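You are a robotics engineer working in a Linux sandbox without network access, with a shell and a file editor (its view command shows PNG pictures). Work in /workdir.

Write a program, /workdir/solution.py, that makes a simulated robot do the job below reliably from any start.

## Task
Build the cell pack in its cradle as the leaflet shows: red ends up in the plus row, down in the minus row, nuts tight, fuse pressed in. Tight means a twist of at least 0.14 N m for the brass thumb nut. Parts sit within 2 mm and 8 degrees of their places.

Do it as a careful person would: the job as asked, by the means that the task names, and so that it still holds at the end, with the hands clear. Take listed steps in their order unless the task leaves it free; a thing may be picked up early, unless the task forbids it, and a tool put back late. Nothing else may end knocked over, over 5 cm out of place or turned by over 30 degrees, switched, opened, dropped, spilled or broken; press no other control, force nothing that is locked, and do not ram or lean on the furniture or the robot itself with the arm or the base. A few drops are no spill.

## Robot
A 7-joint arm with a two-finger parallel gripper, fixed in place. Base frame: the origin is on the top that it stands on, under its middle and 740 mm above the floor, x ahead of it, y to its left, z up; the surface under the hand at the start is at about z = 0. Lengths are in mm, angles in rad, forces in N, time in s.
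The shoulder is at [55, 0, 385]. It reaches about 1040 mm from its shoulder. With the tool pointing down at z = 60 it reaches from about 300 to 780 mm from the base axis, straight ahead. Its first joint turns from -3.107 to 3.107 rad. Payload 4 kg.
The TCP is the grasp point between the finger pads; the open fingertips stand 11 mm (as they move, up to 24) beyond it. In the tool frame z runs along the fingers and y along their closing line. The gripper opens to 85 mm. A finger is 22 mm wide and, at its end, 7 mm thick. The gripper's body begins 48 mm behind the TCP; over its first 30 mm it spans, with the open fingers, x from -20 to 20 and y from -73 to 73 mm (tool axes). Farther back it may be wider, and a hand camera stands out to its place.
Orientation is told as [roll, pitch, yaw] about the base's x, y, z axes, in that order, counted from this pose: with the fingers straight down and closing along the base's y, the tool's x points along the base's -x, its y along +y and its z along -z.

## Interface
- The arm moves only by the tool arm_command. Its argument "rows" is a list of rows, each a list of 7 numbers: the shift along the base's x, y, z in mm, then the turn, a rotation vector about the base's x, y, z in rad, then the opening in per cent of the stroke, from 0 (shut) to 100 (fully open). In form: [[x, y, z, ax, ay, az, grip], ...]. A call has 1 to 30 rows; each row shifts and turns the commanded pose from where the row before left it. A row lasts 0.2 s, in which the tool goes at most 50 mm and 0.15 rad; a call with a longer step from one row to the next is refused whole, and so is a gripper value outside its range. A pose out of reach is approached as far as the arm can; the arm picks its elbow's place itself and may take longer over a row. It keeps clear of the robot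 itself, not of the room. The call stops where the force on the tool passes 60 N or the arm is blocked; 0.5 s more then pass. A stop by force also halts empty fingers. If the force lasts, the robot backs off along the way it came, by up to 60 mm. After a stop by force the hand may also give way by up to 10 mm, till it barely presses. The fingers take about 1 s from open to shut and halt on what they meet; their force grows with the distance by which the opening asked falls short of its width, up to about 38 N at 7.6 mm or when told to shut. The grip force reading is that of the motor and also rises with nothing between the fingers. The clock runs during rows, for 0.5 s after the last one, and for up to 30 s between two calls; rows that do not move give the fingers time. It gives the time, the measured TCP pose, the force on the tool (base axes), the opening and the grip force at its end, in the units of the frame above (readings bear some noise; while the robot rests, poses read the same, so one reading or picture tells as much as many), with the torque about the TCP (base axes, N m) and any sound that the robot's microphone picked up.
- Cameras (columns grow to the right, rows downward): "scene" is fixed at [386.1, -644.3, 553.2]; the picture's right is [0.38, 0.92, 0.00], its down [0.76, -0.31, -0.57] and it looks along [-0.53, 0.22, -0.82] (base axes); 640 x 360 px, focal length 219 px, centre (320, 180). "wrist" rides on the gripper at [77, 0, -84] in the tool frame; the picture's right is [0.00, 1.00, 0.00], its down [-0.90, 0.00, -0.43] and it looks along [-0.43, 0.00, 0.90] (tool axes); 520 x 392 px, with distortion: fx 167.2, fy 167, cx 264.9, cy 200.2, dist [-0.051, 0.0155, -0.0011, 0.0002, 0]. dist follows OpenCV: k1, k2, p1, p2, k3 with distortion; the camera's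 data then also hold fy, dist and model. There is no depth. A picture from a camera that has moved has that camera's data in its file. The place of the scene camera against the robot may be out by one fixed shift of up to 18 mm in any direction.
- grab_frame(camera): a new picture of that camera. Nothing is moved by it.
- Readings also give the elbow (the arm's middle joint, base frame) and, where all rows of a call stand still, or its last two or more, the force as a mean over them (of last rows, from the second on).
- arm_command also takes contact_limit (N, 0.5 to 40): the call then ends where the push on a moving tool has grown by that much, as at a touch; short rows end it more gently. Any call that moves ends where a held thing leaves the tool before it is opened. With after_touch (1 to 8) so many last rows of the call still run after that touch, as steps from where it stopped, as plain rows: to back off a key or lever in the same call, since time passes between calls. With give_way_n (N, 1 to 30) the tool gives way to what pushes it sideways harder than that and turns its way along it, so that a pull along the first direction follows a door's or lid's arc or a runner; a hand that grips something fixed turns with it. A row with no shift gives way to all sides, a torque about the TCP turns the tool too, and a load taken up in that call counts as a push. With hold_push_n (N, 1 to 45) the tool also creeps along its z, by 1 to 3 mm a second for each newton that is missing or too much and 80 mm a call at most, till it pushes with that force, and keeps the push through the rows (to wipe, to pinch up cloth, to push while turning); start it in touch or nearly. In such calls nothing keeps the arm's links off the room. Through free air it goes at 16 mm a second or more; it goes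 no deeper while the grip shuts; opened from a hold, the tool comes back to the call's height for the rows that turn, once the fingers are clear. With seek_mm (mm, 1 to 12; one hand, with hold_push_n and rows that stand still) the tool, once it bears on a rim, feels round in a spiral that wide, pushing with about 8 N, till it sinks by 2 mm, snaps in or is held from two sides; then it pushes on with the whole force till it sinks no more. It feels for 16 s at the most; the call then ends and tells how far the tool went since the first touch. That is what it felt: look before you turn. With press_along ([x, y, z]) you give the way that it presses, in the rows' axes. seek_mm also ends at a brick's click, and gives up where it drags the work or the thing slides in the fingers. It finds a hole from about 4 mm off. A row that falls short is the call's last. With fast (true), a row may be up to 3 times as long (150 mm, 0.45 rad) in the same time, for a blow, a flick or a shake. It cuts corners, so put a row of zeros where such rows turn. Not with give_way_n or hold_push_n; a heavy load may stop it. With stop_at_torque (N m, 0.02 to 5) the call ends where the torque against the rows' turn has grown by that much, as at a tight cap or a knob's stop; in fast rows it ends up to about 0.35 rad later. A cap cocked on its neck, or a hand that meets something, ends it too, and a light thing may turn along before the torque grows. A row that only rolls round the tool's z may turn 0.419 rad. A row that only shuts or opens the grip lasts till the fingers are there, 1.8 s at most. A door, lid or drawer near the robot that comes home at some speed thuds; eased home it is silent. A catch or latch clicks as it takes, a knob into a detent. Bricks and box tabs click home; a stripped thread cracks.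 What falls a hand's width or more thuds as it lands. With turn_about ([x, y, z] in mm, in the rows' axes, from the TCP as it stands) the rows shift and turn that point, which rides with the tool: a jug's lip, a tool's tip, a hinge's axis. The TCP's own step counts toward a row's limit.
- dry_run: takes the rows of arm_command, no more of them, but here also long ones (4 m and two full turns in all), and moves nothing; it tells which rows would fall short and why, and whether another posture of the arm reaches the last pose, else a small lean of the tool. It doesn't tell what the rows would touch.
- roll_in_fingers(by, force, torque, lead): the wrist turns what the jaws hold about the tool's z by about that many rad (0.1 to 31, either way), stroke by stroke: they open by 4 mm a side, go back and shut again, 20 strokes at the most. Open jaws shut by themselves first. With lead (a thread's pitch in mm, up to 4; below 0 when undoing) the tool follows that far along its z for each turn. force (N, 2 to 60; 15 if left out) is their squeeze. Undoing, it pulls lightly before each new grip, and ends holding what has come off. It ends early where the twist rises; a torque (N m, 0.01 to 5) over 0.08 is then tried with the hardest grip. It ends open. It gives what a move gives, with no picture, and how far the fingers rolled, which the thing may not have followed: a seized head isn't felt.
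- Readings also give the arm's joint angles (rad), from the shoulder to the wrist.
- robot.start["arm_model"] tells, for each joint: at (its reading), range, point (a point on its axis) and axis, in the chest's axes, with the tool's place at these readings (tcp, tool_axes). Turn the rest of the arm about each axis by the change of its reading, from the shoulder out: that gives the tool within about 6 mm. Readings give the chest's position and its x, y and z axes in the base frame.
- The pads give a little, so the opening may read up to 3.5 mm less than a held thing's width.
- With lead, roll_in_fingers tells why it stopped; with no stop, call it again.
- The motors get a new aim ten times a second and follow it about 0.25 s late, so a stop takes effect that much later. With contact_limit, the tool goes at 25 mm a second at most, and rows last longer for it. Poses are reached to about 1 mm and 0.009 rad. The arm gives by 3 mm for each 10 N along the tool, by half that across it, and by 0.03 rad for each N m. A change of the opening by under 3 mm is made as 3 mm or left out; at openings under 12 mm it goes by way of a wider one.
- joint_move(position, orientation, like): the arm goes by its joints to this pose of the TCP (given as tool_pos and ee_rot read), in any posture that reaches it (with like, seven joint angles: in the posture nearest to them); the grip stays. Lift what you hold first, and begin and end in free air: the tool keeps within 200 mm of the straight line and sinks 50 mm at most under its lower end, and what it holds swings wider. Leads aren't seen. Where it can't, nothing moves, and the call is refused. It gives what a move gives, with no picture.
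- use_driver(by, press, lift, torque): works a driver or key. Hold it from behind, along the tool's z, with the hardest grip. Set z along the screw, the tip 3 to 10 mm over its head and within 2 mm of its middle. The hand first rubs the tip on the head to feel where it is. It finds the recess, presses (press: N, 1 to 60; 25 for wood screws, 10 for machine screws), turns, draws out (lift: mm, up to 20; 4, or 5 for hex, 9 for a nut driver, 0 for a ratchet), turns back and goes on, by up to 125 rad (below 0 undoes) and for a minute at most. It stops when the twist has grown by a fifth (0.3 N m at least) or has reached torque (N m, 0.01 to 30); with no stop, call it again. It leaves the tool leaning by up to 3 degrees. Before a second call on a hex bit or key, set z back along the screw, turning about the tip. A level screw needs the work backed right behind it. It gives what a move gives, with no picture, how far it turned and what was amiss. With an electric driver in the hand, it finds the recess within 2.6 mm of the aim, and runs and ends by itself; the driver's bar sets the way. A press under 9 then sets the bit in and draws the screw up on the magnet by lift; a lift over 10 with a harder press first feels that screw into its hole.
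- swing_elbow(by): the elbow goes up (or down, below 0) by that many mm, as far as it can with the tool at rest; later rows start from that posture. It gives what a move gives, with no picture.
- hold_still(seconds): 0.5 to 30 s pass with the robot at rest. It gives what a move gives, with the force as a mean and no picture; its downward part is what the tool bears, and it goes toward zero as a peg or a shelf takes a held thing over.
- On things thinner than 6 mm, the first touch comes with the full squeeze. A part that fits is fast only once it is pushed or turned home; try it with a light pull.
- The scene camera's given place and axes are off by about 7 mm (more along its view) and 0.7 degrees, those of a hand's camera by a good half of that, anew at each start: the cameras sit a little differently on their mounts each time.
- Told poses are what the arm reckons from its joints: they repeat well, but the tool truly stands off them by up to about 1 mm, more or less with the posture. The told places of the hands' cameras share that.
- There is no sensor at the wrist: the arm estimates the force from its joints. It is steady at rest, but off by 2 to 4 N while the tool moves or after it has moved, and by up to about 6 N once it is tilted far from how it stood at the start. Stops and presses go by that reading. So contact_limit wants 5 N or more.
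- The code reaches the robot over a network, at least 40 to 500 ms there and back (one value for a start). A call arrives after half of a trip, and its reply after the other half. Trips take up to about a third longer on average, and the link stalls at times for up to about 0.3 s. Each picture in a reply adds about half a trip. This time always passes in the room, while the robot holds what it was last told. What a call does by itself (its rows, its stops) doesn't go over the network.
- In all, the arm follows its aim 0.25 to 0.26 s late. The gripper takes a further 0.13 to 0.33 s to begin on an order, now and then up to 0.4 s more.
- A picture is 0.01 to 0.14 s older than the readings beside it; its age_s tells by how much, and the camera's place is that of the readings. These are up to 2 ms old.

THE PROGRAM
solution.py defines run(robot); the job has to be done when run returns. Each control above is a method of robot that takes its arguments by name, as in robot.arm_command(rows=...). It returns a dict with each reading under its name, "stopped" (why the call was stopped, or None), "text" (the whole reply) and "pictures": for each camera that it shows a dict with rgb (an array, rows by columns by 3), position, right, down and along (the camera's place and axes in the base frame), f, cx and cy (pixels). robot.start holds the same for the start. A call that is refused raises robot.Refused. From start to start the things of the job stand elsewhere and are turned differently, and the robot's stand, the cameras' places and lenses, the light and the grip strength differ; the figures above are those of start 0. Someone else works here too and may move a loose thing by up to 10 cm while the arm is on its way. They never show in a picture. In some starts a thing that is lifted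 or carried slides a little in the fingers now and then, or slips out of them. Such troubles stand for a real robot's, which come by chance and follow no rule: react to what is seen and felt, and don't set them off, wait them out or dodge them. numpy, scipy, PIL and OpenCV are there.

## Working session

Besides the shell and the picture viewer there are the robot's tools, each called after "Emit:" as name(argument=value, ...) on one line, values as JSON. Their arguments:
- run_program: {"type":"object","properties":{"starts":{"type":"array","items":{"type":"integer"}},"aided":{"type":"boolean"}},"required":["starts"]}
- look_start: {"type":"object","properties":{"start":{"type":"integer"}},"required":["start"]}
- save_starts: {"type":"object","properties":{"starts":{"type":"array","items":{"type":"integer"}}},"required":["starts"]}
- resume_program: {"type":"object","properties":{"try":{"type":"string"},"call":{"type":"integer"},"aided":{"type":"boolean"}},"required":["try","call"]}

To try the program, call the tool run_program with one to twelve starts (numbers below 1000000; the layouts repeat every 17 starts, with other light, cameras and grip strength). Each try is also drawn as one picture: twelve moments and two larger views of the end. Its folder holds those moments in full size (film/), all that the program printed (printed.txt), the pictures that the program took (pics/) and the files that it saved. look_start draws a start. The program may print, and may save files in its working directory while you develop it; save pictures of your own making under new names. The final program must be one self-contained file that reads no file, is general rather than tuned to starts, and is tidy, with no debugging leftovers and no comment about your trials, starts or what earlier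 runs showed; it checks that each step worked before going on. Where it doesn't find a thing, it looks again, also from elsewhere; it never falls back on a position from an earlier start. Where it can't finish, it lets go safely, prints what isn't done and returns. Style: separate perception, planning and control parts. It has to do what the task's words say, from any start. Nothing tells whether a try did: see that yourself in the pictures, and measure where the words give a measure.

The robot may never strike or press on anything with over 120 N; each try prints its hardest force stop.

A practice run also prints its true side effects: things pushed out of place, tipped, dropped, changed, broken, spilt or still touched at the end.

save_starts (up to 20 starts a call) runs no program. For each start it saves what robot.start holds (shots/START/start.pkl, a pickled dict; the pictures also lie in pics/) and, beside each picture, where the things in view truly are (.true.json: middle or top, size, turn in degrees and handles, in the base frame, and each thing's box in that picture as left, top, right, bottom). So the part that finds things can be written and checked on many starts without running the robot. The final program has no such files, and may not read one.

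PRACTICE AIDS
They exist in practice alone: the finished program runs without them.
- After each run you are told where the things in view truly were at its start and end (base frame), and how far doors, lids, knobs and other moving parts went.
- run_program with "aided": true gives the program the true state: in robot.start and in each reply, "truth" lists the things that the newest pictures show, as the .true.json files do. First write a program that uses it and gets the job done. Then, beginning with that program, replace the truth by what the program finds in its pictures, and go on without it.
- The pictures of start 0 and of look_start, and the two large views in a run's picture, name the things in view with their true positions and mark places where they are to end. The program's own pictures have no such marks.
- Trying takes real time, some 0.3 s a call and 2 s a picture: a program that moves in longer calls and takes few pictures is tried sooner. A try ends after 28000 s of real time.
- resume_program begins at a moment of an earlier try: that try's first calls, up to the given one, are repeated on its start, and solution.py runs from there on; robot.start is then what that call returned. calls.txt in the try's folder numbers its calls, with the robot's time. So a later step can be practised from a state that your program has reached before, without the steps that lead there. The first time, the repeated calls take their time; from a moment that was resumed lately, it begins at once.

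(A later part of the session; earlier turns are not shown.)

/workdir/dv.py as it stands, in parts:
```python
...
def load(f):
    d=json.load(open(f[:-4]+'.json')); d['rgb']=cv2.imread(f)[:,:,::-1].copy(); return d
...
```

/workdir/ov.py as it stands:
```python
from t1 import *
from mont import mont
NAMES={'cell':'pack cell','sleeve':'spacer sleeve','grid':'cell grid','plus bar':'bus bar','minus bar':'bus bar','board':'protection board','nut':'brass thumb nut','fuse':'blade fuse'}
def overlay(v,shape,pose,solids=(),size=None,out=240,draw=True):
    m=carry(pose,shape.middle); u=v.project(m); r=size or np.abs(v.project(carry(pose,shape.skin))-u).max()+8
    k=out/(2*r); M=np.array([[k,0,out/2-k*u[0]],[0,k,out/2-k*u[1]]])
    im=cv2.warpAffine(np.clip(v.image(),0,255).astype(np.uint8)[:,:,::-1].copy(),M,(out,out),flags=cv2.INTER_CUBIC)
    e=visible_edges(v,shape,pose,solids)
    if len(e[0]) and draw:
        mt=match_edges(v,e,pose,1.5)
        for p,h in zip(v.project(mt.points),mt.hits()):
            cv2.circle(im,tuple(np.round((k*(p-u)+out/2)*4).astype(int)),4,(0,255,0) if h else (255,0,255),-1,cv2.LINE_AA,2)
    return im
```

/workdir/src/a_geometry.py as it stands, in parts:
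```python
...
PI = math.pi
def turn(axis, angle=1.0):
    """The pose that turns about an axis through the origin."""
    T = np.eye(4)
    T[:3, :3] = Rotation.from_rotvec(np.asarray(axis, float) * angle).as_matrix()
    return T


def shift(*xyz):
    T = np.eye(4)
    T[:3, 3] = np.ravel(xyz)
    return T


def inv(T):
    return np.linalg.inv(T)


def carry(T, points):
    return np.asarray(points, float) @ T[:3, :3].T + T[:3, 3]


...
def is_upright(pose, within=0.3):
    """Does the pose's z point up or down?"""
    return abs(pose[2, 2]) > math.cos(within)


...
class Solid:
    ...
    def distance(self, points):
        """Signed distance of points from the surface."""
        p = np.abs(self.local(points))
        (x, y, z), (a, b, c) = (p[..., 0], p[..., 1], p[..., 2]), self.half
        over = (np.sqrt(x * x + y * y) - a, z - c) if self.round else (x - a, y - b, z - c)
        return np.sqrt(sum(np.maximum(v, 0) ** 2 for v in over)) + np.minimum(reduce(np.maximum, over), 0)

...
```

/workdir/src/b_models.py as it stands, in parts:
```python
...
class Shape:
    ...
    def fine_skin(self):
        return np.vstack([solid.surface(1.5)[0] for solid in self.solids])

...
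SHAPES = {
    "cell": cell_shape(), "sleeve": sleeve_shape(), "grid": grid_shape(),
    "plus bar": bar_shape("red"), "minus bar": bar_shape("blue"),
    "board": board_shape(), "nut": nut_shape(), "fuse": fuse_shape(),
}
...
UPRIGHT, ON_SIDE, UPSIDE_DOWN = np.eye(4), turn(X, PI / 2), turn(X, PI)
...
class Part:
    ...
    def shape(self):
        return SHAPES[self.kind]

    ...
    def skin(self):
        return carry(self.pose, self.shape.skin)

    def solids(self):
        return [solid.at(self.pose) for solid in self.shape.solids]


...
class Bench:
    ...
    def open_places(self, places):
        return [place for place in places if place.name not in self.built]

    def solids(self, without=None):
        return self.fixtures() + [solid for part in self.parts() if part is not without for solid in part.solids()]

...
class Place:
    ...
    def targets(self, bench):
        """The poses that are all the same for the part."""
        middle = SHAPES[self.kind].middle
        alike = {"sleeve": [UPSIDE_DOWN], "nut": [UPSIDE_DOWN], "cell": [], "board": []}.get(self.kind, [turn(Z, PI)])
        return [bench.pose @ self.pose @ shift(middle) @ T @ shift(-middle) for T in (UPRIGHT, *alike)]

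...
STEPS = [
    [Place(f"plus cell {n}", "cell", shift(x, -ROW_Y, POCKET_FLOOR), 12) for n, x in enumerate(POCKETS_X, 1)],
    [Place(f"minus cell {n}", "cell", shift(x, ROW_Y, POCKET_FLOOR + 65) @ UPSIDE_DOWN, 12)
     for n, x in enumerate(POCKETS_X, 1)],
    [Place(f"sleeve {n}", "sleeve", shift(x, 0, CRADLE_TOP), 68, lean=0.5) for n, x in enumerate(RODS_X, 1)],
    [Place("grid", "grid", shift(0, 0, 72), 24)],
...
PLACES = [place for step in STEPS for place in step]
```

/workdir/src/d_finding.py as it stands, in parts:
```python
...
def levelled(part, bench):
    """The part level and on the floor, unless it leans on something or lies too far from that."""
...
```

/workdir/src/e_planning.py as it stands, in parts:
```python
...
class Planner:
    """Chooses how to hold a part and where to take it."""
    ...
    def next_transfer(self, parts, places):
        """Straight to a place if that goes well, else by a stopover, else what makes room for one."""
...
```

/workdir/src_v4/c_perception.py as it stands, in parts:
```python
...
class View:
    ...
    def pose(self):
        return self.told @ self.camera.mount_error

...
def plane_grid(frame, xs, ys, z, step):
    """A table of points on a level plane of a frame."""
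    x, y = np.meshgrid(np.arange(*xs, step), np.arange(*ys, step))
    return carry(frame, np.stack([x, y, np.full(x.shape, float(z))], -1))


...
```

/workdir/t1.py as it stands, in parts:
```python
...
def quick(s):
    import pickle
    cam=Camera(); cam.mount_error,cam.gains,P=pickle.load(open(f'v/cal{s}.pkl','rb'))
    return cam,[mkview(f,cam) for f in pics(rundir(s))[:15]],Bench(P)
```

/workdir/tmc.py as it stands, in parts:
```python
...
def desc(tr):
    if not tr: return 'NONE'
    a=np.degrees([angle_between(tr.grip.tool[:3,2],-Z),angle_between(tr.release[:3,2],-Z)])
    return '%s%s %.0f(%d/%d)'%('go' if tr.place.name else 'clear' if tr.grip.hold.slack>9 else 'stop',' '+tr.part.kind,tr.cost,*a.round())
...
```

Emit:
run_program(starts=[12,1])

```text
start 12: the program ran to its end; ended at 446 s after 237 calls; force stops 0; side effects: none; picture: runs/026_start12/film.png
truly, at the start (base frame, mm): pack cell middle [342.0, 130.0, 33.0], turned -166.0 degrees; pack cell middle [194.0, 251.0, 43.0], turned 0.0 degrees; pack cell middle [236.0, 209.0, 43.0], turned 0.0 degrees; pack cell middle [236.0, 251.0, 43.0], turned 0.0 degrees; pack cell middle [524.0, 209.0, 43.0], turned 0.0 degrees; pack cell middle [688.0, 172.0, 43.0], turned 123.0 degrees; pack cell middle [415.0, 138.0, 33.0], turned -144.0 degrees; pack cell middle [566.0, 251.0, 43.0], turned 0.0 degrees; spacer sleeve middle [256.0, 156.0, 32.0], turned 154.0 degrees; bus bar middle [221.0, 355.0, 18.0], turned -177.0 degrees; spacer sleeve middle [599.0, 125.0, 22.0], turned -74.0 degrees; bus bar middle [240.0, 427.0, 18.0], turned 37.0 degrees; cell grid middle [375.0, 430.0, 16.0], turned 178.0 degrees; protection board middle [555.0, 385.0, 23.0], turned -5.0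 degrees; brass thumb nut middle [528.0, 301.0, 15.0], turned -97.0 degrees; brass thumb nut middle [576.0, 321.0, 15.0], turned 108.0 degrees
truly, at the end (base frame, mm): pack cell middle [342.0, 130.0, 33.0], turned -166.0 degrees; pack cell middle [194.0, 251.0, 43.0], turned 0.0 degrees; pack cell middle [236.0, 209.0, 43.0], turned 0.0 degrees; pack cell middle [236.0, 251.0, 43.0], turned 0.0 degrees; pack cell middle [524.0, 209.0, 43.0], turned 0.0 degrees; pack cell middle [688.0, 172.0, 43.0], turned 123.0 degrees; pack cell middle [415.0, 138.0, 33.0], turned -144.0 degrees; pack cell middle [566.0, 251.0, 43.0], turned 0.0 degrees; spacer sleeve middle [256.0, 156.0, 32.0], turned 154.0 degrees; bus bar middle [221.0, 355.0, 18.0], turned -177.0 degrees; spacer sleeve middle [599.0, 125.0, 22.0], turned -74.0 degrees; bus bar middle [240.0, 427.0, 18.0], turned 37.0 degrees; cell grid middle [373.0, 383.0, 23.0], turned -177.0 degrees; protection board middle [76.0, 400.0, 16.0], turned 134.0 degrees; brass thumb nut middle [528.0, 301.0, 15.0], turned -97.0 degrees; brass thumb nut middle [576.0, 321.0, 15.0], turned 108.0 degrees
The cell pack is built.

start 1: the program ran to its end; ended at 402 s after 214 calls; force stops 0; side effects: none; picture: runs/026_start1/film.png
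truly, at the start (base frame, mm): pack cell middle [164.0, -196.0, 43.0], turned -132.0 degrees; pack cell middle [251.0, -194.0, 43.0], turned -90.0 degrees; pack cell middle [209.0, -236.0, 43.0], turned -90.0 degrees; pack cell middle [266.0, -160.0, 43.0], turned 59.0 degrees; pack cell middle [209.0, -524.0, 43.0], turned -90.0 degrees; pack cell middle [233.0, -678.0, 43.0], turned -53.0 degrees; pack cell middle [170.0, -370.0, 43.0], turned -87.0 degrees; pack cell middle [251.0, -566.0, 43.0], turned -90.0 degrees; spacer sleeve middle [125.0, -239.0, 22.0], turned 124.0 degrees; bus bar middle [301.0, -274.0, 18.0], turned 180.0 degrees; spacer sleeve middle [283.0, -577.0, 32.0], turned 64.0 degrees; bus bar middle [329.0, -170.0, 25.0], turned -91.0 degrees; cell grid middle [416.0, -339.0, 20.0], turned -88.0 degrees; protection board middle [385.0, -555.0, 23.0], turned -95.0 degrees; brass thumb nut middle [315.0, -540.0, 15.0], turned -90.0 degrees; brass thumb nut middle [315.0, -595.0, 15.0], turned -90.0 degrees
truly, at the end (base frame, mm): pack cell middle [164.0, -196.0, 43.0], turned -132.0 degrees; pack cell middle [251.0, -194.0, 43.0], turned -90.0 degrees; pack cell middle [209.0, -236.0, 43.0], turned -90.0 degrees; pack cell middle [266.0, -160.0, 43.0], turned 59.0 degrees; pack cell middle [209.0, -524.0, 43.0], turned -90.0 degrees; pack cell middle [233.0, -678.0, 43.0], turned -53.0 degrees; pack cell middle [170.0, -370.0, 43.0], turned -87.0 degrees; pack cell middle [252.0, -566.0, 43.0], turned -93.0 degrees; spacer sleeve middle [125.0, -239.0, 22.0], turned 124.0 degrees; bus bar middle [301.0, -274.0, 18.0], turned 180.0 degrees; spacer sleeve middle [283.0, -577.0, 32.0], turned 64.0 degrees; bus bar middle [329.0, -170.0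, 25.0], turned -91.0 degrees; cell grid middle [382.0, -453.0, 18.0], turned 45.0 degrees; protection board middle [420.0, -75.0, 16.0], turned -137.0 degrees; brass thumb nut middle [315.0, -540.0, 15.0], turned -90.0 degrees; brass thumb nut middle [315.0, -595.0, 15.0], turned -90.0 degrees
The cell pack is built.
```

```bash
cd /workdir; for s in 12 1; do echo == $s; grep -v "^$" runs/026_start$s/log.txt | grep -vE "^(LIST|slide|shut)" | cut -c1-170; done
```

```text
== 12
inspect score 0.91 [-0.2 0.0 -0.1][-6 4 -3]
BEFORE [('board', '[554.8 384.8 22.2]', '[-0.00 0.00 1.00]', '0.91')]
PLAN STAGE board [554.8 384.8 14.2] cost 16.29 tilt 0.80 1.24 twist 0.33 -0.12 #34
elbow 49 -> 6 [0.555, 1.045, -0.239, 1.089, 0.243, 1.031, 1.56] [0.1 0.6 0.2][-0 0 1]  F[0.5 0.2 -0.4] Tz 0.06 gap 85.3 t 59.5 #35 
unwind [490.1 390.6 136.0][2858 -123 1206]  F[1.0 -0.2 0.1] Tz 0.05 gap 68.4 t 70.0 #38 
elbow 63 -> 4 [1.251, 0.927, 0.234, 1.813, 1.403, 0.564, -2.51] [-0.0 0.0 0.4][-1 1 -0]  F[1.3 0.5 0.3] Tz 0.0 gap 68.4 t 73.1 #39 
jointmove [0.2 -0.7 -0.4][1 1 -1]  F[2.2 0.3 0.9] Tz -0.1 gap 68.4 t 86.8 #41 
hand share 0.38 [0.1 0.6 0.7][2 2 0] seat [0.0 0.0] #54
set down [0.4 0.1 -2.4][2 -0 -1]  F[-1.4 -1.3 -3.5] Tz 0.06 gap 54.0 t 121.5 #57 
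EXPECT [('board', '[79.7 315.5 15.5]', '[0.00 0.00 1.00]', '0.00')]
FOUND [('board', '[85.7 317.3 15.5]', '[-0.00 0.00 -1.00]', '0.64')]
inspect score 0.83 [-0.3 -0.4 -0.4][31 2 -2]
BEFORE [('board', '[85.4 316.9 15.5]', '[-0.00 0.00 -1.00]', '0.83')]
PLAN STAGE board [85.4 316.9 15.5] cost 13.88 tilt 0.80 1.24 twist 0.09 -2.79 #90
PLAN STAGE board [85.4 316.9 15.5] cost 13.88 tilt 0.80 1.24 twist 0.09 -2.79 #90
elbow 71 -> 6 [1.255, 0.604, -0.312, 2.271, 0.562, 0.335, 1.14] [0.0 -0.1 -0.1][1 -1 -1]  F[1.4 0.3 -0.7] Tz 0.07 gap 85.3 t 186.7 #91 
hover score 0.91 [0.2 -0.1 -0.1][-0 3 2]
hand share 0.19 [0.0 -0.0 0.1][3 -1 -1] seat [-0.0 -0.0] #101
set down [-0.0 0.2 -3.0][-1 -2 3]  F[0.9 0.0 -1.4] Tz -0.09 gap 54.0 t 215.6 #104 
EXPECT [('board', '[79.7 395.5 15.5]', '[0.00 0.00 1.00]', '0.00')]
FOUND [('board', '[76.2 399.9 15.5]', '[0.00 0.00 1.00]', '0.86')]
inspect score 0.94 [0.1 -0.0 0.3][-1 4 -2]
BEFORE [('grid', '[374.7 429.9 16.0]', '[0.00 -0.00 1.00]', '0.94')]
PLAN STAGE grid [374.7 429.9 12.0] cost 17.64 tilt 0.80 1.24 twist 0.27 2.23 #137
elbow 84 -> 6 [0.78, 0.869, -0.265, 1.527, 0.288, 0.78, 1.477] [0.0 0.1 -0.0][2 -1 -1]  F[0.6 -0.7 -1.2] Tz 0.17 gap 85.3 t 273.9 #138 
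hand share 0.54 [-2.7 -1.5 1.0][12 3 -3] seat [-1.3 -0.3] #152
set down [-0.4 -0.0 -2.5][-2 1 -1]  F[-1.8 0.9 -2.3] Tz 0.08 gap 56.2 t 303.9 #155 
EXPECT [('grid', '[519.7 395.4 16.0]', '[0.00 0.00 1.00]', '0.00')]
FOUND [('grid', '[525.2 387.8 18.3]', '[-0.00 -0.00 -1.00]', '0.84')]
inspect score 0.92 [0.1 0.2 0.2][-5 6 -4]
BEFORE [('grid', '[525.3 388.0 18.6]', '[-0.00 0.00 -1.00]', '0.92')]
PLAN STAGE grid [525.3 388.0 18.6] cost 15.07 tilt 0.80 1.24 twist 2.28 -0.02 #188
PLAN STAGE grid [525.3 388.0 18.6] cost 15.07 tilt 0.80 1.24 twist 2.28 -0.02 #188
elbow 51 -> 6 [0.572, 1.0, -0.257, 1.206, 0.267, 0.965, 1.525] [0.1 0.2 -0.2][-1 -2 -1]  F[1.2 -0.5 -0.2] Tz 0.01 gap 85.3 t 366.2 #189 
hover score 0.93 [-0.4 -0.4 0.0][1 1 3]
hand share 0.13 [-0.3 1.5 0.3][-7 -2 -1] seat [-0.2 0.3] #204
set down [-0.0 0.6 -3.1][5 -0 -2]  F[2.3 0.9 -1.2] Tz -0.07 gap 56.2 t 396.2 #207 
EXPECT [('grid', '[369.7 385.5 16.0]', '[0.00 0.00 1.00]', '0.00')]
FOUND [('grid', '[372.0 383.4 23.3]', '[0.00 0.00 1.00]', '0.90')]
== 1
inspect score 0.90 [0.0 -0.3 0.4][3 7 -1]
BEFORE [('board', '[384.7 -554.7 22.2]', '[0.00 0.00 1.00]', '0.90')]
PLAN STAGE board [384.7 -554.7 14.2] cost 15.80 tilt 0.80 1.24 twist 0.23 0.30 #34
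unwind [389.9 -490.3 135.9][1665 -1811 700]  F[1.8 0.7 1.2] Tz -0.05 gap 68.4 t 70.7 #37 
elbow 74 -> 70 [-0.112, 1.089, 0.86, 1.899, 0.497, -0.016, -1.689] [0.0 0.0 0.0][0 0 0] row 1 F[0.8 0.2 0.2] Tz -0.07 gap 68.4 t 75.0 #38 {'out of reach, approached as fa
jointmove [-0.1 -0.2 -0.4][2 -2 -6]  F[2.0 1.9 0.1] Tz -0.19 gap 68.4 t 88.4 #40 
hand share 0.22 [-0.2 -0.2 0.8][4 -2 1] seat [0.0 0.0] #54
set down [0.0 0.2 -2.9][0 -1 1]  F[0.3 0.2 -0.2] Tz 0.09 gap 54.0 t 125.3 #57 
EXPECT [('board', '[414.5 -79.1 15.5]', '[0.00 0.00 1.00]', '0.00')]
FOUND [('board', '[419.1 -70.6 15.5]', '[-0.00 0.00 -1.00]', '0.67')]
inspect score 0.83 [0.2 -0.1 -0.8][7 -1 -4]
BEFORE [('board', '[419.3 -70.7 15.5]', '[-0.00 -0.00 -1.00]', '0.83')]
PLAN STAGE board [419.3 -70.7 15.5] cost 13.93 tilt 0.80 1.24 twist 0.31 -2.84 #90
PLAN STAGE board [419.3 -70.7 15.5] cost 13.93 tilt 0.80 1.24 twist 0.31 -2.84 #90
hover score 0.85 [0.3 -0.6 -0.1][2 -1 -1]
elbow 45 -> 2 [0.318, 1.058, 0.171, 1.344, 0.431, 1.747, -1.977] [0.1 0.1 0.1][-2 -0 -4]  F[0.7 0.7 -0.1] Tz -0.02 gap 54.0 t 204.3 #98 
hand share 0.19 [0.2 0.1 0.6][1 -1 -1] seat [-0.5 -0.1] #100
set down [0.3 0.4 -3.0][2 -4 -1]  F[0.8 0.5 1.4] Tz -0.09 gap 54.0 t 212.6 #103 
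EXPECT [('board', '[414.5 -79.1 15.5]', '[0.00 0.00 1.00]', '0.00')]
FOUND [('board', '[418.0 -74.7 15.5]', '[0.00 -0.00 1.00]', '0.86')]
inspect score 0.91 [0.1 -0.3 -0.2][3 -4 -0]
BEFORE [('grid', '[415.0 -338.6 19.8]', '[0.14 0.01 0.99]', '0.91')]
PLAN STAGE grid [414.4 -338.6 15.8] cost 15.86 tilt 0.81 1.24 twist 0.18 2.41 #136
elbow 102 -> 6 [-0.934, 0.805, -0.269, 1.688, 0.307, 0.688, 1.44] [0.4 -0.2 0.1][-1 -1 -2]  F[-0.7 3.3 2.1] Tz 0.12 gap 85.2 t 269.8 #137 
hand share 0.29 [0.1 0.9 0.4][-7 -2 2] seat [0.0 0.0] #151
set down [0.6 0.6 -3.3][-1 3 3]  F[-0.9 1.0 3.5] Tz -0.09 gap 55.9 t 299.8 #154 
EXPECT [('grid', '[385.1 -449.2 16.0]', '[0.00 0.00 1.00]', '0.00')]
FOUND [('grid', '[380.7 -452.0 16.6]', '[-0.07 0.07 -0.99]', '0.86')]
inspect score 0.91 [0.3 0.0 0.2][6 5 -2]
BEFORE [('grid', '[381.0 -452.0 16.6]', '[-0.08 0.08 -0.99]', '0.91')]
PLAN STAGE grid [381.0 -452.0 16.6] cost 13.88 tilt 0.81 1.24 twist 2.28 -0.50 #187
PLAN STAGE grid [381.0 -452.0 16.6] cost 13.88 tilt 0.81 1.24 twist 2.28 -0.50 #187
hover score 0.96 [0.0 0.1 0.1][1 -1 1]
TROUBLE the fingers didn't get down to the grid [338.3 -500.5 46.8] row 17: CONTACT F[-0.1 0.5 2.5] Tz 0.02 gap 70.3 t 366.6 #192 
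FOUND [('grid', '[380.8 -452.0 16.6]', '[-0.07 0.07 -0.99]', '0.85')]
```

```bash
cd /workdir; cat > tlean.py <<'EOF'
# planner Monte Carlo on parts settled on/against the pack: tlean.py SEED0 N | 0 0 SEEDS
from tmc import *
R2={'cell':[ON_SIDE],'sleeve':[ON_SIDE],'grid':[UPRIGHT]*3+[UPSIDE_DOWN],'plus bar':[UPRIGHT,ON_SIDE],'minus bar':[UPRIGHT,ON_SIDE],'board':[UPRIGHT]*3+[UPSIDE_DOWN],'nut':[UPRIGHT],'fuse':[ON_SIDE]}
def case2(seed):
    rng=np.random.default_rng(seed); s=int(rng.integers(17)); b=quick(s)[2]
    loose=[Part(*p) for p in pickle.load(open(f'v/parts{s}.pkl','rb'))]; k=int(rng.choice([1,3,5,7,8,9,10,10,10,11,12,13,13,13,14,15,16]))
    for pl in PLACES[:k+1]:
        c=sorted([p for p in loose if p.kind==pl.kind],key=lambda p:-p.pose[2,2]*pl.pose[2,2]); loose.remove(c[0])
        if pl is not PLACES[k]: b.built[pl.name]=Part(pl.kind,pl.targets(b)[0])
    b.loose=[levelled(p,b) for p in loose]; kind=pl.kind; base=R2[kind][rng.integers(len(R2[kind]))]
    G=plane_grid(b.pose,(-220,220),(-200,200),0,1.0); H=np.zeros(G.shape[:2])
    for so in b.solids():
        if so.top<100 and is_upright(so.pose,.3): H=np.maximum(H,so.top*(so.distance(G+so.pose[2,3]*Z)<0))
    sh=SHAPES[kind]; sk=sh.fine_skin[::2]-sh.middle
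    while 1:
        c=np.array([rng.uniform(-100,100),rng.uniform(-75,75),0]); yaw=rng.uniform(0,7) if rng.uniform()<.5 else rng.normal(0,.2)+PI*rng.integers(2)
        if kind in ('cell','sleeve'): yaw+=PI/2
        def zof(r,p_):
            T=turn(Z,yaw)@turn([r,p_,0])@base; q=carry(T,sk); return (H[(q[:,1]+c[1]+200.5).astype(int),(q[:,0]+c[0]+220.5).astype(int)]-q[:,2]).max(),T
        best=min(((zof(r,p_)[0],r,p_) for r in np.arange(-1.2,1.21,.15) for p_ in np.arange(-1.2,1.21,.15)))
        for st in (.05,.015): best=min(((zof(r,p_)[0],r,p_) for r in best[1]+st*np.arange(-3,4) for p_ in best[2]+st*np.arange(-3,4)))
        z,T=zof(*best[1:]); p=Part(kind,b.pose@shift(c+(z+.1)*Z)@T@shift(-sh.middle)); tilt=np.hypot(*best[1:])
        if (tilt<.3 or (p.skin[:,2].min()<18 and tilt<1.15)) and (tilt>.08 or p.skin[:,2].min()>18): break
    b.loose.append(p); step=[st for st in STEPS if pl in st][0]
    return b,p,b.open_places(step),s
if __name__=='__main__':
    a,n=map(int,sys.argv[1:3])
    for seed in (range(a,a+n) if len(sys.argv)==3 else map(int,sys.argv[3:])):
        b,p,places,s=case2(seed); t=time.time(); tr=Planner(b).next_transfer([p],places); Rb=b.pose[:3,:3].T
        print(seed,s,p.kind,carry(inv(b.pose),p.middle).round(),'ax',(Rb@p.pose[:3,p.shape.long_axis]).round(1),'z',(Rb@p.pose[:3,2]).round(1),desc(tr),'%.0fs'%(time.time()-t),flush=True)
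EOF
(timeout 270 python tlean.py 0 200 > v/l1.txt 2>&1 &); timeout 270 python tlean.py 200 200 > v/l2.txt 2>&1; cat v/l1.txt v/l2.txt > v/l.txt; wc -l v/l.txt; grep -c " go " v/l.txt; grep -v " go " v/l.txt | sed 's/  */ /g'
```

```text
213 v/l.txt
96
0 14 minus bar [29. 17. 87.] ax [ 0.8 0.6 -0.1] z [ 0.6 -0.8 -0. ] stop minus bar 9(0/39) 3s
1 8 grid [-71. 67. 21.] ax [-1. 0.2 -0. ] z [-0. -0.2 -1. ] stop grid 17(49/71) 1s
2 14 sleeve [-40. 47. 25.] ax [-0.6 -0.7 0.4] z [-0.6 -0.7 0.4] stop sleeve 18(50/64) 10s
3 13 cell [ -4. -51. 27.] ax [0.8 0.5 0.3] z [0.8 0.5 0.3] stop cell 18(20/5) 4s
6 7 plus bar [-26. -19. 87.] ax [ 1. -0. 0.] z [-0. -1. -0.1] stop plus bar 12(8/65) 1s
7 16 minus bar [ 1. 8. 87.] ax [-1. 0.1 -0. ] z [ 0.1 1. -0.2] stop minus bar 12(15/39) 2s
8 12 sleeve [ 97. -27. 22.] ax [ 0.8 -0.5 -0.3] z [ 0.8 -0.5 -0.3] stop sleeve 9(20/55) 1s
11 2 cell [-72. 43. 24.] ax [1. 0.1 0.1] z [1. 0.1 0.1] stop cell 12(30/69) 1s
12 10 sleeve [30. 56. 24.] ax [ 0.2 0.9 -0.3] z [ 0.2 0.9 -0.3] stop sleeve 10(10/60) 2s
15 15 board [56. 52. 34.] ax [-1. 0.1 0. ] z [-0.1 -0.8 0.6] stop nut 3(16/16) 6s
16 9 plus bar [-44. 68. 26.] ax [-0.7 -0.7 0. ] z [-0.7 0.7 -0. ] stop plus bar 9(16/52) 1s
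19 10 grid [-45. -66. 46.] ax [ 0.4 -0.9 -0.2] z [-0.7 -0.5 0.5] NONE 7s
20 15 sleeve [-82. -5. 27.] ax [ 0.8 -0.4 0.5] z [ 0.8 -0.4 0.5] stop sleeve 12(20/38) 1s
21 5 board [ 42. -62. 33.] ax [-1. 0.2 0. ] z [-0.1 -0.7 0.7] NONE 5s
22 13 grid [-82. 23. 45.] ax [ 0.8 0.5 -0.1] z [-0.3 0.7 0.7] NONE 4s
25 8 cell [-100. -43. 28.] ax [ 1. 0.1 -0.3] z [ 1. 0.1 -0.3] stop cell 11(20/54) 7s
26 14 grid [ 27. -50. 34.] ax [-1. -0.2 0. ] z [ 0.1 -0.7 0.7] NONE 4s
27 0 board [-76. -26. 74.] ax [ 0.4 -0.1 0.9] z [-0.9 -0. 0.4] clear board 1(0/0) 0s
29 15 cell [-52. 43. 28.] ax [ 0.9 -0.2 0.3] z [ 0.9 -0.2 0.3] stop cell 15(30/13) 8s
30 1 sleeve [-4. 40. 30.] ax [ 0.9 0.4 -0.1] z [ 0.9 0.4 -0.1] clear sleeve 4(8/8) 5s
32 14 cell [-8. 47. 27.] ax [ 1. 0.1 -0.2] z [ 1. 0.1 -0.2] clear cell 4(0/0) 3s
34 1 cell [ 74. -39. 23.] ax [ 1. 0.2 -0.1] z [ 1. 0.2 -0.1] stop cell 14(10/3) 4s
35 1 sleeve [-86. -33. 25.] ax [0.9 0.1 0.4] z [0.9 0.1 0.4] stop sleeve 11(10/57) 1s
36 6 cell [-20. 59. 28.] ax [ 0.1 -0.9 0.3] z [ 0.1 -0.9 0.3] stop cell 10(40/67) 7s
39 16 grid [ 32. -43. 66.] ax [0. 0.6 0.8] z [-0. -0.8 0.6] clear grid 0(0/0) 0s
44 11 cell [37. 40. 32.] ax [ 0.4 0.8 -0.4] z [ 0.4 0.8 -0.4] stop cell 12(10/55) 8s
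45 15 plus bar [59. 14. 87.] ax [-0. -1. 0.1] z [-1. -0. -0.2] stop plus bar 9(11/39) 1s
47 1 board [ -7. -59. 34.] ax [-1. 0.2 0. ] z [0.1 0.7 0.7] NONE 4s
49 0 grid [55. 74. 22.] ax [ 0.9 -0.4 0. ] z [ 0.1 0.3 -1. ] stop grid 19(49/71) 1s
51 6 fuse [-39. -37. 28.] ax [ 0.7 -0.6 -0.4] z [-0.7 -0.5 -0.5] stop fuse 16(32/35) 12s
54 5 cell [ 26. -50. 28.] ax [0.8 0.6 0.3] z [0.8 0.6 0.3] stop cell 20(20/4) 10s
57 1 board [11. -1. 92.] ax [ 0.7 -0.7 -0.2] z [-0.2 -0. -1. ] stop board 14(37/71) 2s
58 8 sleeve [85. 53. 26.] ax [-0.9 -0.3 -0.3] z [-0.9 -0.3 -0.3] stop sleeve 9(20/50) 1s
59 13 plus bar [-31. -22. 87.] ax [0.7 0.8 0. ] z [ 0.8 -0.6 -0.1] stop plus bar 9(10/39) 3s
61 7 grid [34. 31. 70.] ax [ 0.8 0.3 -0.6] z [-0. -0.9 -0.4] NONE 5s
62 7 minus bar [-12. 20. 87.] ax [ 0.9 -0.4 0.1] z [-0.4 -0.9 0. ] stop minus bar 9(8/38) 2s
63 7 plus bar [-61. 1. 102.] ax [0.4 0.9 0. ] z [ 0.9 -0.3 0.3] stop plus bar 7(3/51) 1s
67 13 grid [ 27. -49. 34.] ax [-1. -0.1 0. ] z [ 0.1 -0.7 0.7] NONE 6s
69 0 plus bar [ 9. -9. 87.] ax [ 0. -1. 0.] z [-1. -0. -0.1] stop plus bar 9(6/38) 3s
71 16 sleeve [ 5. -45. 25.] ax [ 0.9 -0.1 -0.4] z [ 0.9 -0.1 -0.4] clear sleeve 8(8/8) 9s
73 13 grid [-46. 73. 17.] ax [1. 0.2 0. ] z [-0. 0.1 -1. ] stop grid 20(46/71) 1s
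75 11 cell [84. 23. 30.] ax [-0.9 0.2 0.4] z [-0.9 0.2 0.4] stop cell 12(40/72) 7s
76 9 board [36. 33. 83.] ax [-0.6 0.4 -0.7] z [-0. 0.9 0.4] clear board 5(8/8) 5s
81 0 grid [82. 17. 71.] ax [-0.5 -0.2 0.9] z [0.8 0.3 0.5] clear grid 0(0/0) 0s
82 12 fuse [-1. 39. 26.] ax [-0.4 -0.6 0.6] z [-0.9 0.4 -0.2] stop fuse 16(40/35) 12s
83 12 sleeve [53. 41. 22.] ax [ 0.9 -0.3 -0.3] z [ 0.9 -0.3 -0.3] clear sleeve 4(0/0) 4s
84 11 board [50. 58. 63.] ax [ 0.5 -0.7 0.5] z [0.3 0.7 0.7] clear board 1(0/0) 0s
85 12 cell [ 59. -40. 28.] ax [-1. 0.1 0.3] z [-1. 0.1 0.3] stop cell 14(30/14) 10s
88 8 cell [ 72. -34. 33.] ax [ 0.9 0.3 -0.4] z [ 0.9 0.3 -0.4] stop cell 16(10/12) 9s
91 12 sleeve [-80. 17. 29.] ax [ 0.8 -0.3 0.5] z [ 0.8 -0.3 0.5] stop sleeve 9(10/48) 1s
92 7 minus bar [-8. 27. 86.] ax [ 1. 0.2 -0.1] z [ 0.2 -1. 0.2] stop minus bar 8(10/35) 2s
96 14 board [10. -2. 94.] ax [-0.9 -0.3 0. ] z [-0. 0. -1.] stop board 15(54/63) 1s
99 16 grid [ 2. 71. 25.] ax [-0.9 -0.3 0. ] z [-0. -0.1 -1. ] clear grid 2(0/0) 1s
202 3 sleeve [ 5. 57. 22.] ax [ 0.7 0.7 -0.3] z [ 0.7 0.7 -0.3] stop sleeve 11(40/65) 1s
203 5 board [-83. -40. 39.] ax [ 1. -0.2 -0.1] z [ 0.1 0.8 -0.6] NONE 4s
204 12 plus bar [ 46. -12. 86.] ax [-1. -0.2 0. ] z [-0.2 1. -0.1] stop plus bar 9(4/38) 2s
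207 1 sleeve [54. 51. 22.] ax [ 0.3 0.9 -0.3] z [ 0.3 0.9 -0.3] stop sleeve 10(10/64) 2s
209 11 sleeve [48. 39. 26.] ax [ 0.8 0.3 -0.5] z [ 0.8 0.3 -0.5] clear sleeve 5(8/8) 6s
211 2 grid [ 36. -51. 37.] ax [ 1. -0.1 0. ] z [-0.1 -0.8 0.5] NONE 5s
212 0 plus bar [64. 74. 25.] ax [ 1. -0.1 -0.1] z [-0.1 -0.9 -0.4] stop plus bar 9(17/43) 2s
214 0 cell [ 77. -32. 32.] ax [-0.9 0.2 0.4] z [-0.9 0.2 0.4] stop cell 12(0/64) 1s
224 14 plus bar [-61. -15. 86.] ax [-1. 0.1 0. ] z [ 0.1 1. -0. ] stop plus bar 9(16/23) 1s
225 14 minus bar [87. 56. 24.] ax [ 0.8 0.6 -0.2] z [ 0.6 -0.8 -0.2] stop minus bar 8(13/38) 2s
226 15 board [ -8. -68. 16.] ax [ 1. -0.1 0. ] z [ 0. 0.2 -1. ] stop board 15(47/71) 1s
228 11 board [-20. 69. 37.] ax [0.8 0.5 0. ] z [ 0.5 -0.8 0.4] clear board 2(16/16) 0s
230 10 cell [33. 37. 34.] ax [ 0.1 0.9 -0.4] z [ 0.1 0.9 -0.4] stop cell 11(40/74) 1s
231 3 plus bar [ 17. -36. 32.] ax [1. 0. 0.] z [-0. 0.1 1. ] NONE 8s
232 11 plus bar [-31. -20. 87.] ax [-1. 0.2 0. ] z [0.2 1. 0.1] stop plus bar 11(8/55) 1s
233 1 cell [ 16. -58. 27.] ax [0.6 0.8 0.2] z [0.6 0.8 0.2] stop cell 15(0/14) 6s
234 7 board [100. 55. 49.] ax [-0.3 -0.9 0.2] z [ 0.9 -0.2 0.4] clear board 4(25/25) 5s
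235 11 grid [-87. -60. 25.] ax [ 0.9 -0.3 -0.1] z [-0.1 0. -1. ] stop grid 17(38/71) 1s
239 14 cell [23. 50. 28.] ax [ 0.8 0.5 -0.3] z [ 0.8 0.5 -0.3] stop cell 15(10/6) 4s
241 7 cell [80. 49. 27.] ax [ 0.9 0.4 -0.2] z [ 0.9 0.4 -0.2] stop cell 7(20/56) 7s
242 12 cell [66. 52. 24.] ax [-1. -0.2 0.1] z [-1. -0.2 0.1] stop cell 15(10/1) 13s
244 16 cell [-11. -46. 27.] ax [ 1. -0. 0.] z [ 1. -0. 0.] clear cell 4(0/0) 3s
245 16 grid [-77. -58. 38.] ax [-1. -0.3 -0. ] z [ 0.3 -0.8 0.5] NONE 5s
246 12 sleeve [-44. 40. 27.] ax [ 0.6 0.6 -0.5] z [ 0.6 0.6 -0.5] clear sleeve 3(0/0) 2s
248 8 board [-91. 40. 27.] ax [-1. -0.2 0. ] z [ 0.2 -0.7 -0.7] NONE 4s
250 6 cell [-23. 47. 29.] ax [ 0.8 0.6 -0.3] z [ 0.8 0.6 -0.3] clear cell 4(0/0) 4s
251 1 plus bar [-56. -19. 86.] ax [-1. -0. 0.] z [-0. 1. -0.] stop plus bar 12(16/52) 1s
252 14 plus bar [27. 10. 87.] ax [ 0.7 -0.7 0.1] z [-0.7 -0.7 -0.2] stop plus bar 10(9/39) 2s
254 4 grid [78. 38. 32.] ax [ 1. -0.1 0. ] z [-0.1 -0.7 -0.7] NONE 5s
255 2 board [-73. 66. 21.] ax [-0.5 -0.9 -0. ] z [ 0.4 -0.2 -0.9] clear board 1(0/0) 0s
258 8 sleeve [76. 15. 31.] ax [-0.9 0.2 0.4] z [-0.9 0.2 0.4] stop sleeve 14(10/57) 4s
260 16 nut [11. 43. 26.] ax [ 1. 0. -0.] z [0. 0.8 0.6] stop nut 9(40/17) 1s
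261 8 sleeve [14. 58. 26.] ax [ 0.6 -0.7 0.3] z [ 0.6 -0.7 0.3] stop sleeve 12(40/69) 1s
263 14 sleeve [81. 23. 28.] ax [-0.8 0.3 0.5] z [-0.8 0.3 0.5] stop sleeve 15(0/57) 6s
264 1 grid [19. 61. 31.] ax [-1. -0.2 0. ] z [-0.1 0.5 0.8] clear grid 2(0/0) 2s
265 12 sleeve [ 91. -26. 22.] ax [-1. -0.1 0.2] z [-1. -0.1 0.2] stop sleeve 11(40/64) 1s
266 6 cell [ 73. -41. 21.] ax [-1. -0.1 -0.1] z [-1. -0.1 -0.1] stop cell 10(40/45) 1s
267 9 plus bar [-34. -4. 88.] ax [ 1. -0.2 -0. ] z [-0.2 -0.9 -0.3] stop plus bar 10(17/39) 1s
268 11 fuse [ 11. -49. 17.] ax [-0.8 0.5 0.2] z [0.5 0.6 0.5] clear fuse 4(0/0) 2s
269 15 sleeve [-42. -44. 23.] ax [ 1. -0. 0.3] z [ 1. -0. 0.3] clear sleeve 5(0/0) 5s
270 9 grid [ -3. -35. 69.] ax [0.3 0.6 0.7] z [ 0. 0.8 -0.6] clear grid 1(0/0) 0s
273 2 cell [-54. -43. 29.] ax [-0.9 -0.3 -0.3] z [-0.9 -0.3 -0.3] stop cell 15(0/19) 4s
276 10 board [-39. 53. 66.] ax [-0.6 0.5 -0.6] z [-0. 0.7 0.7] clear board 1(0/0) 0s
277 1 grid [-12. -69. 21.] ax [ 0.9 -0.3 -0. ] z [ 0.1 0.3 -1. ] stop grid 14(51/71) 1s
280 6 fuse [46. 40. 19.] ax [ 0.6 -0.2 -0.7] z [ 0.1 -0.9 0.4] NONE 2s
281 8 grid [ 70. -67. 46.] ax [-0.7 0.5 0.4] z [ 0.2 0.7 -0.7] NONE 6s
283 2 board [ 79. -19. 64.] ax [-0.6 -0. 0.8] z [-0.8 -0. -0.6] clear board 1(0/0) 0s
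285 12 cell [ 5. 37. 34.] ax [-0.9 -0.3 0.2] z [-0.9 -0.3 0.2] stop cell 11(20/61) 1s
286 5 grid [-67. -71. 39.] ax [0.8 0.5 0.1] z [ 0.4 -0.7 0.5] NONE 3s
291 0 cell [ 49. -39. 29.] ax [-1. 0. 0.3] z [-1. 0. 0.3] clear cell 5(0/0) 7s
293 1 board [-40. -40. 50.] ax [-1. -0. -0.2] z [-0.1 0.9 0.5] NONE 5s
295 3 cell [-3. 37. 34.] ax [ 0.3 -0.9 0.4] z [ 0.3 -0.9 0.4] stop cell 12(40/72) 8s
296 1 board [-45. -55. 36.] ax [-0.9 0.5 0. ] z [0.4 0.8 0.5] NONE 6s
297 3 cell [-94. 59. 20.] ax [-1. -0.1 0. ] z [-1. -0.1 0. ] stop cell 10(40/49) 2s
299 13 board [-88. -49. 45.] ax [-1. 0.1 0.2] z [0.1 0.8 0.6] NONE 6s
300 0 board [-9. 61. 31.] ax [0.9 0.3 0. ] z [ 0.3 -0.8 -0.6] stop nut 3(16/16) 7s
301 4 grid [-30. 64. 35.] ax [ 0.9 -0.3 0. ] z [0.3 0.7 0.6] NONE 6s
302 13 board [-94. 59. 18.] ax [ 1. 0. -0.] z [-0. -0.2 -1. ] stop board 17(46/71) 1s
303 6 cell [-17. 46. 28.] ax [ 0.9 -0.4 0.3] z [ 0.9 -0.4 0.3] stop cell 15(40/67) 4s
304 13 plus bar [-23. 19. 87.] ax [ 0.7 -0.7 0.1] z [-0.7 -0.7 0. ] stop plus bar 11(17/51) 1s
305 5 board [-87. 34. 64.] ax [ 0.6 -0.4 0.7] z [-0.6 0.4 0.7] clear board 0(0/0) 0s
306 13 cell [ 3. -49. 28.] ax [-0.8 0.5 0.3] z [-0.8 0.5 0.3] stop cell 15(30/15) 9s
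307 16 minus bar [79. 24. 27.] ax [0. 1. 0.1] z [-0.7 -0.1 0.7] clear minus bar 2(0/0) 1s
309 10 cell [42. 41. 31.] ax [ 0.9 0.3 -0.4] z [ 0.9 0.3 -0.4] clear cell 4(0/0) 3s
```

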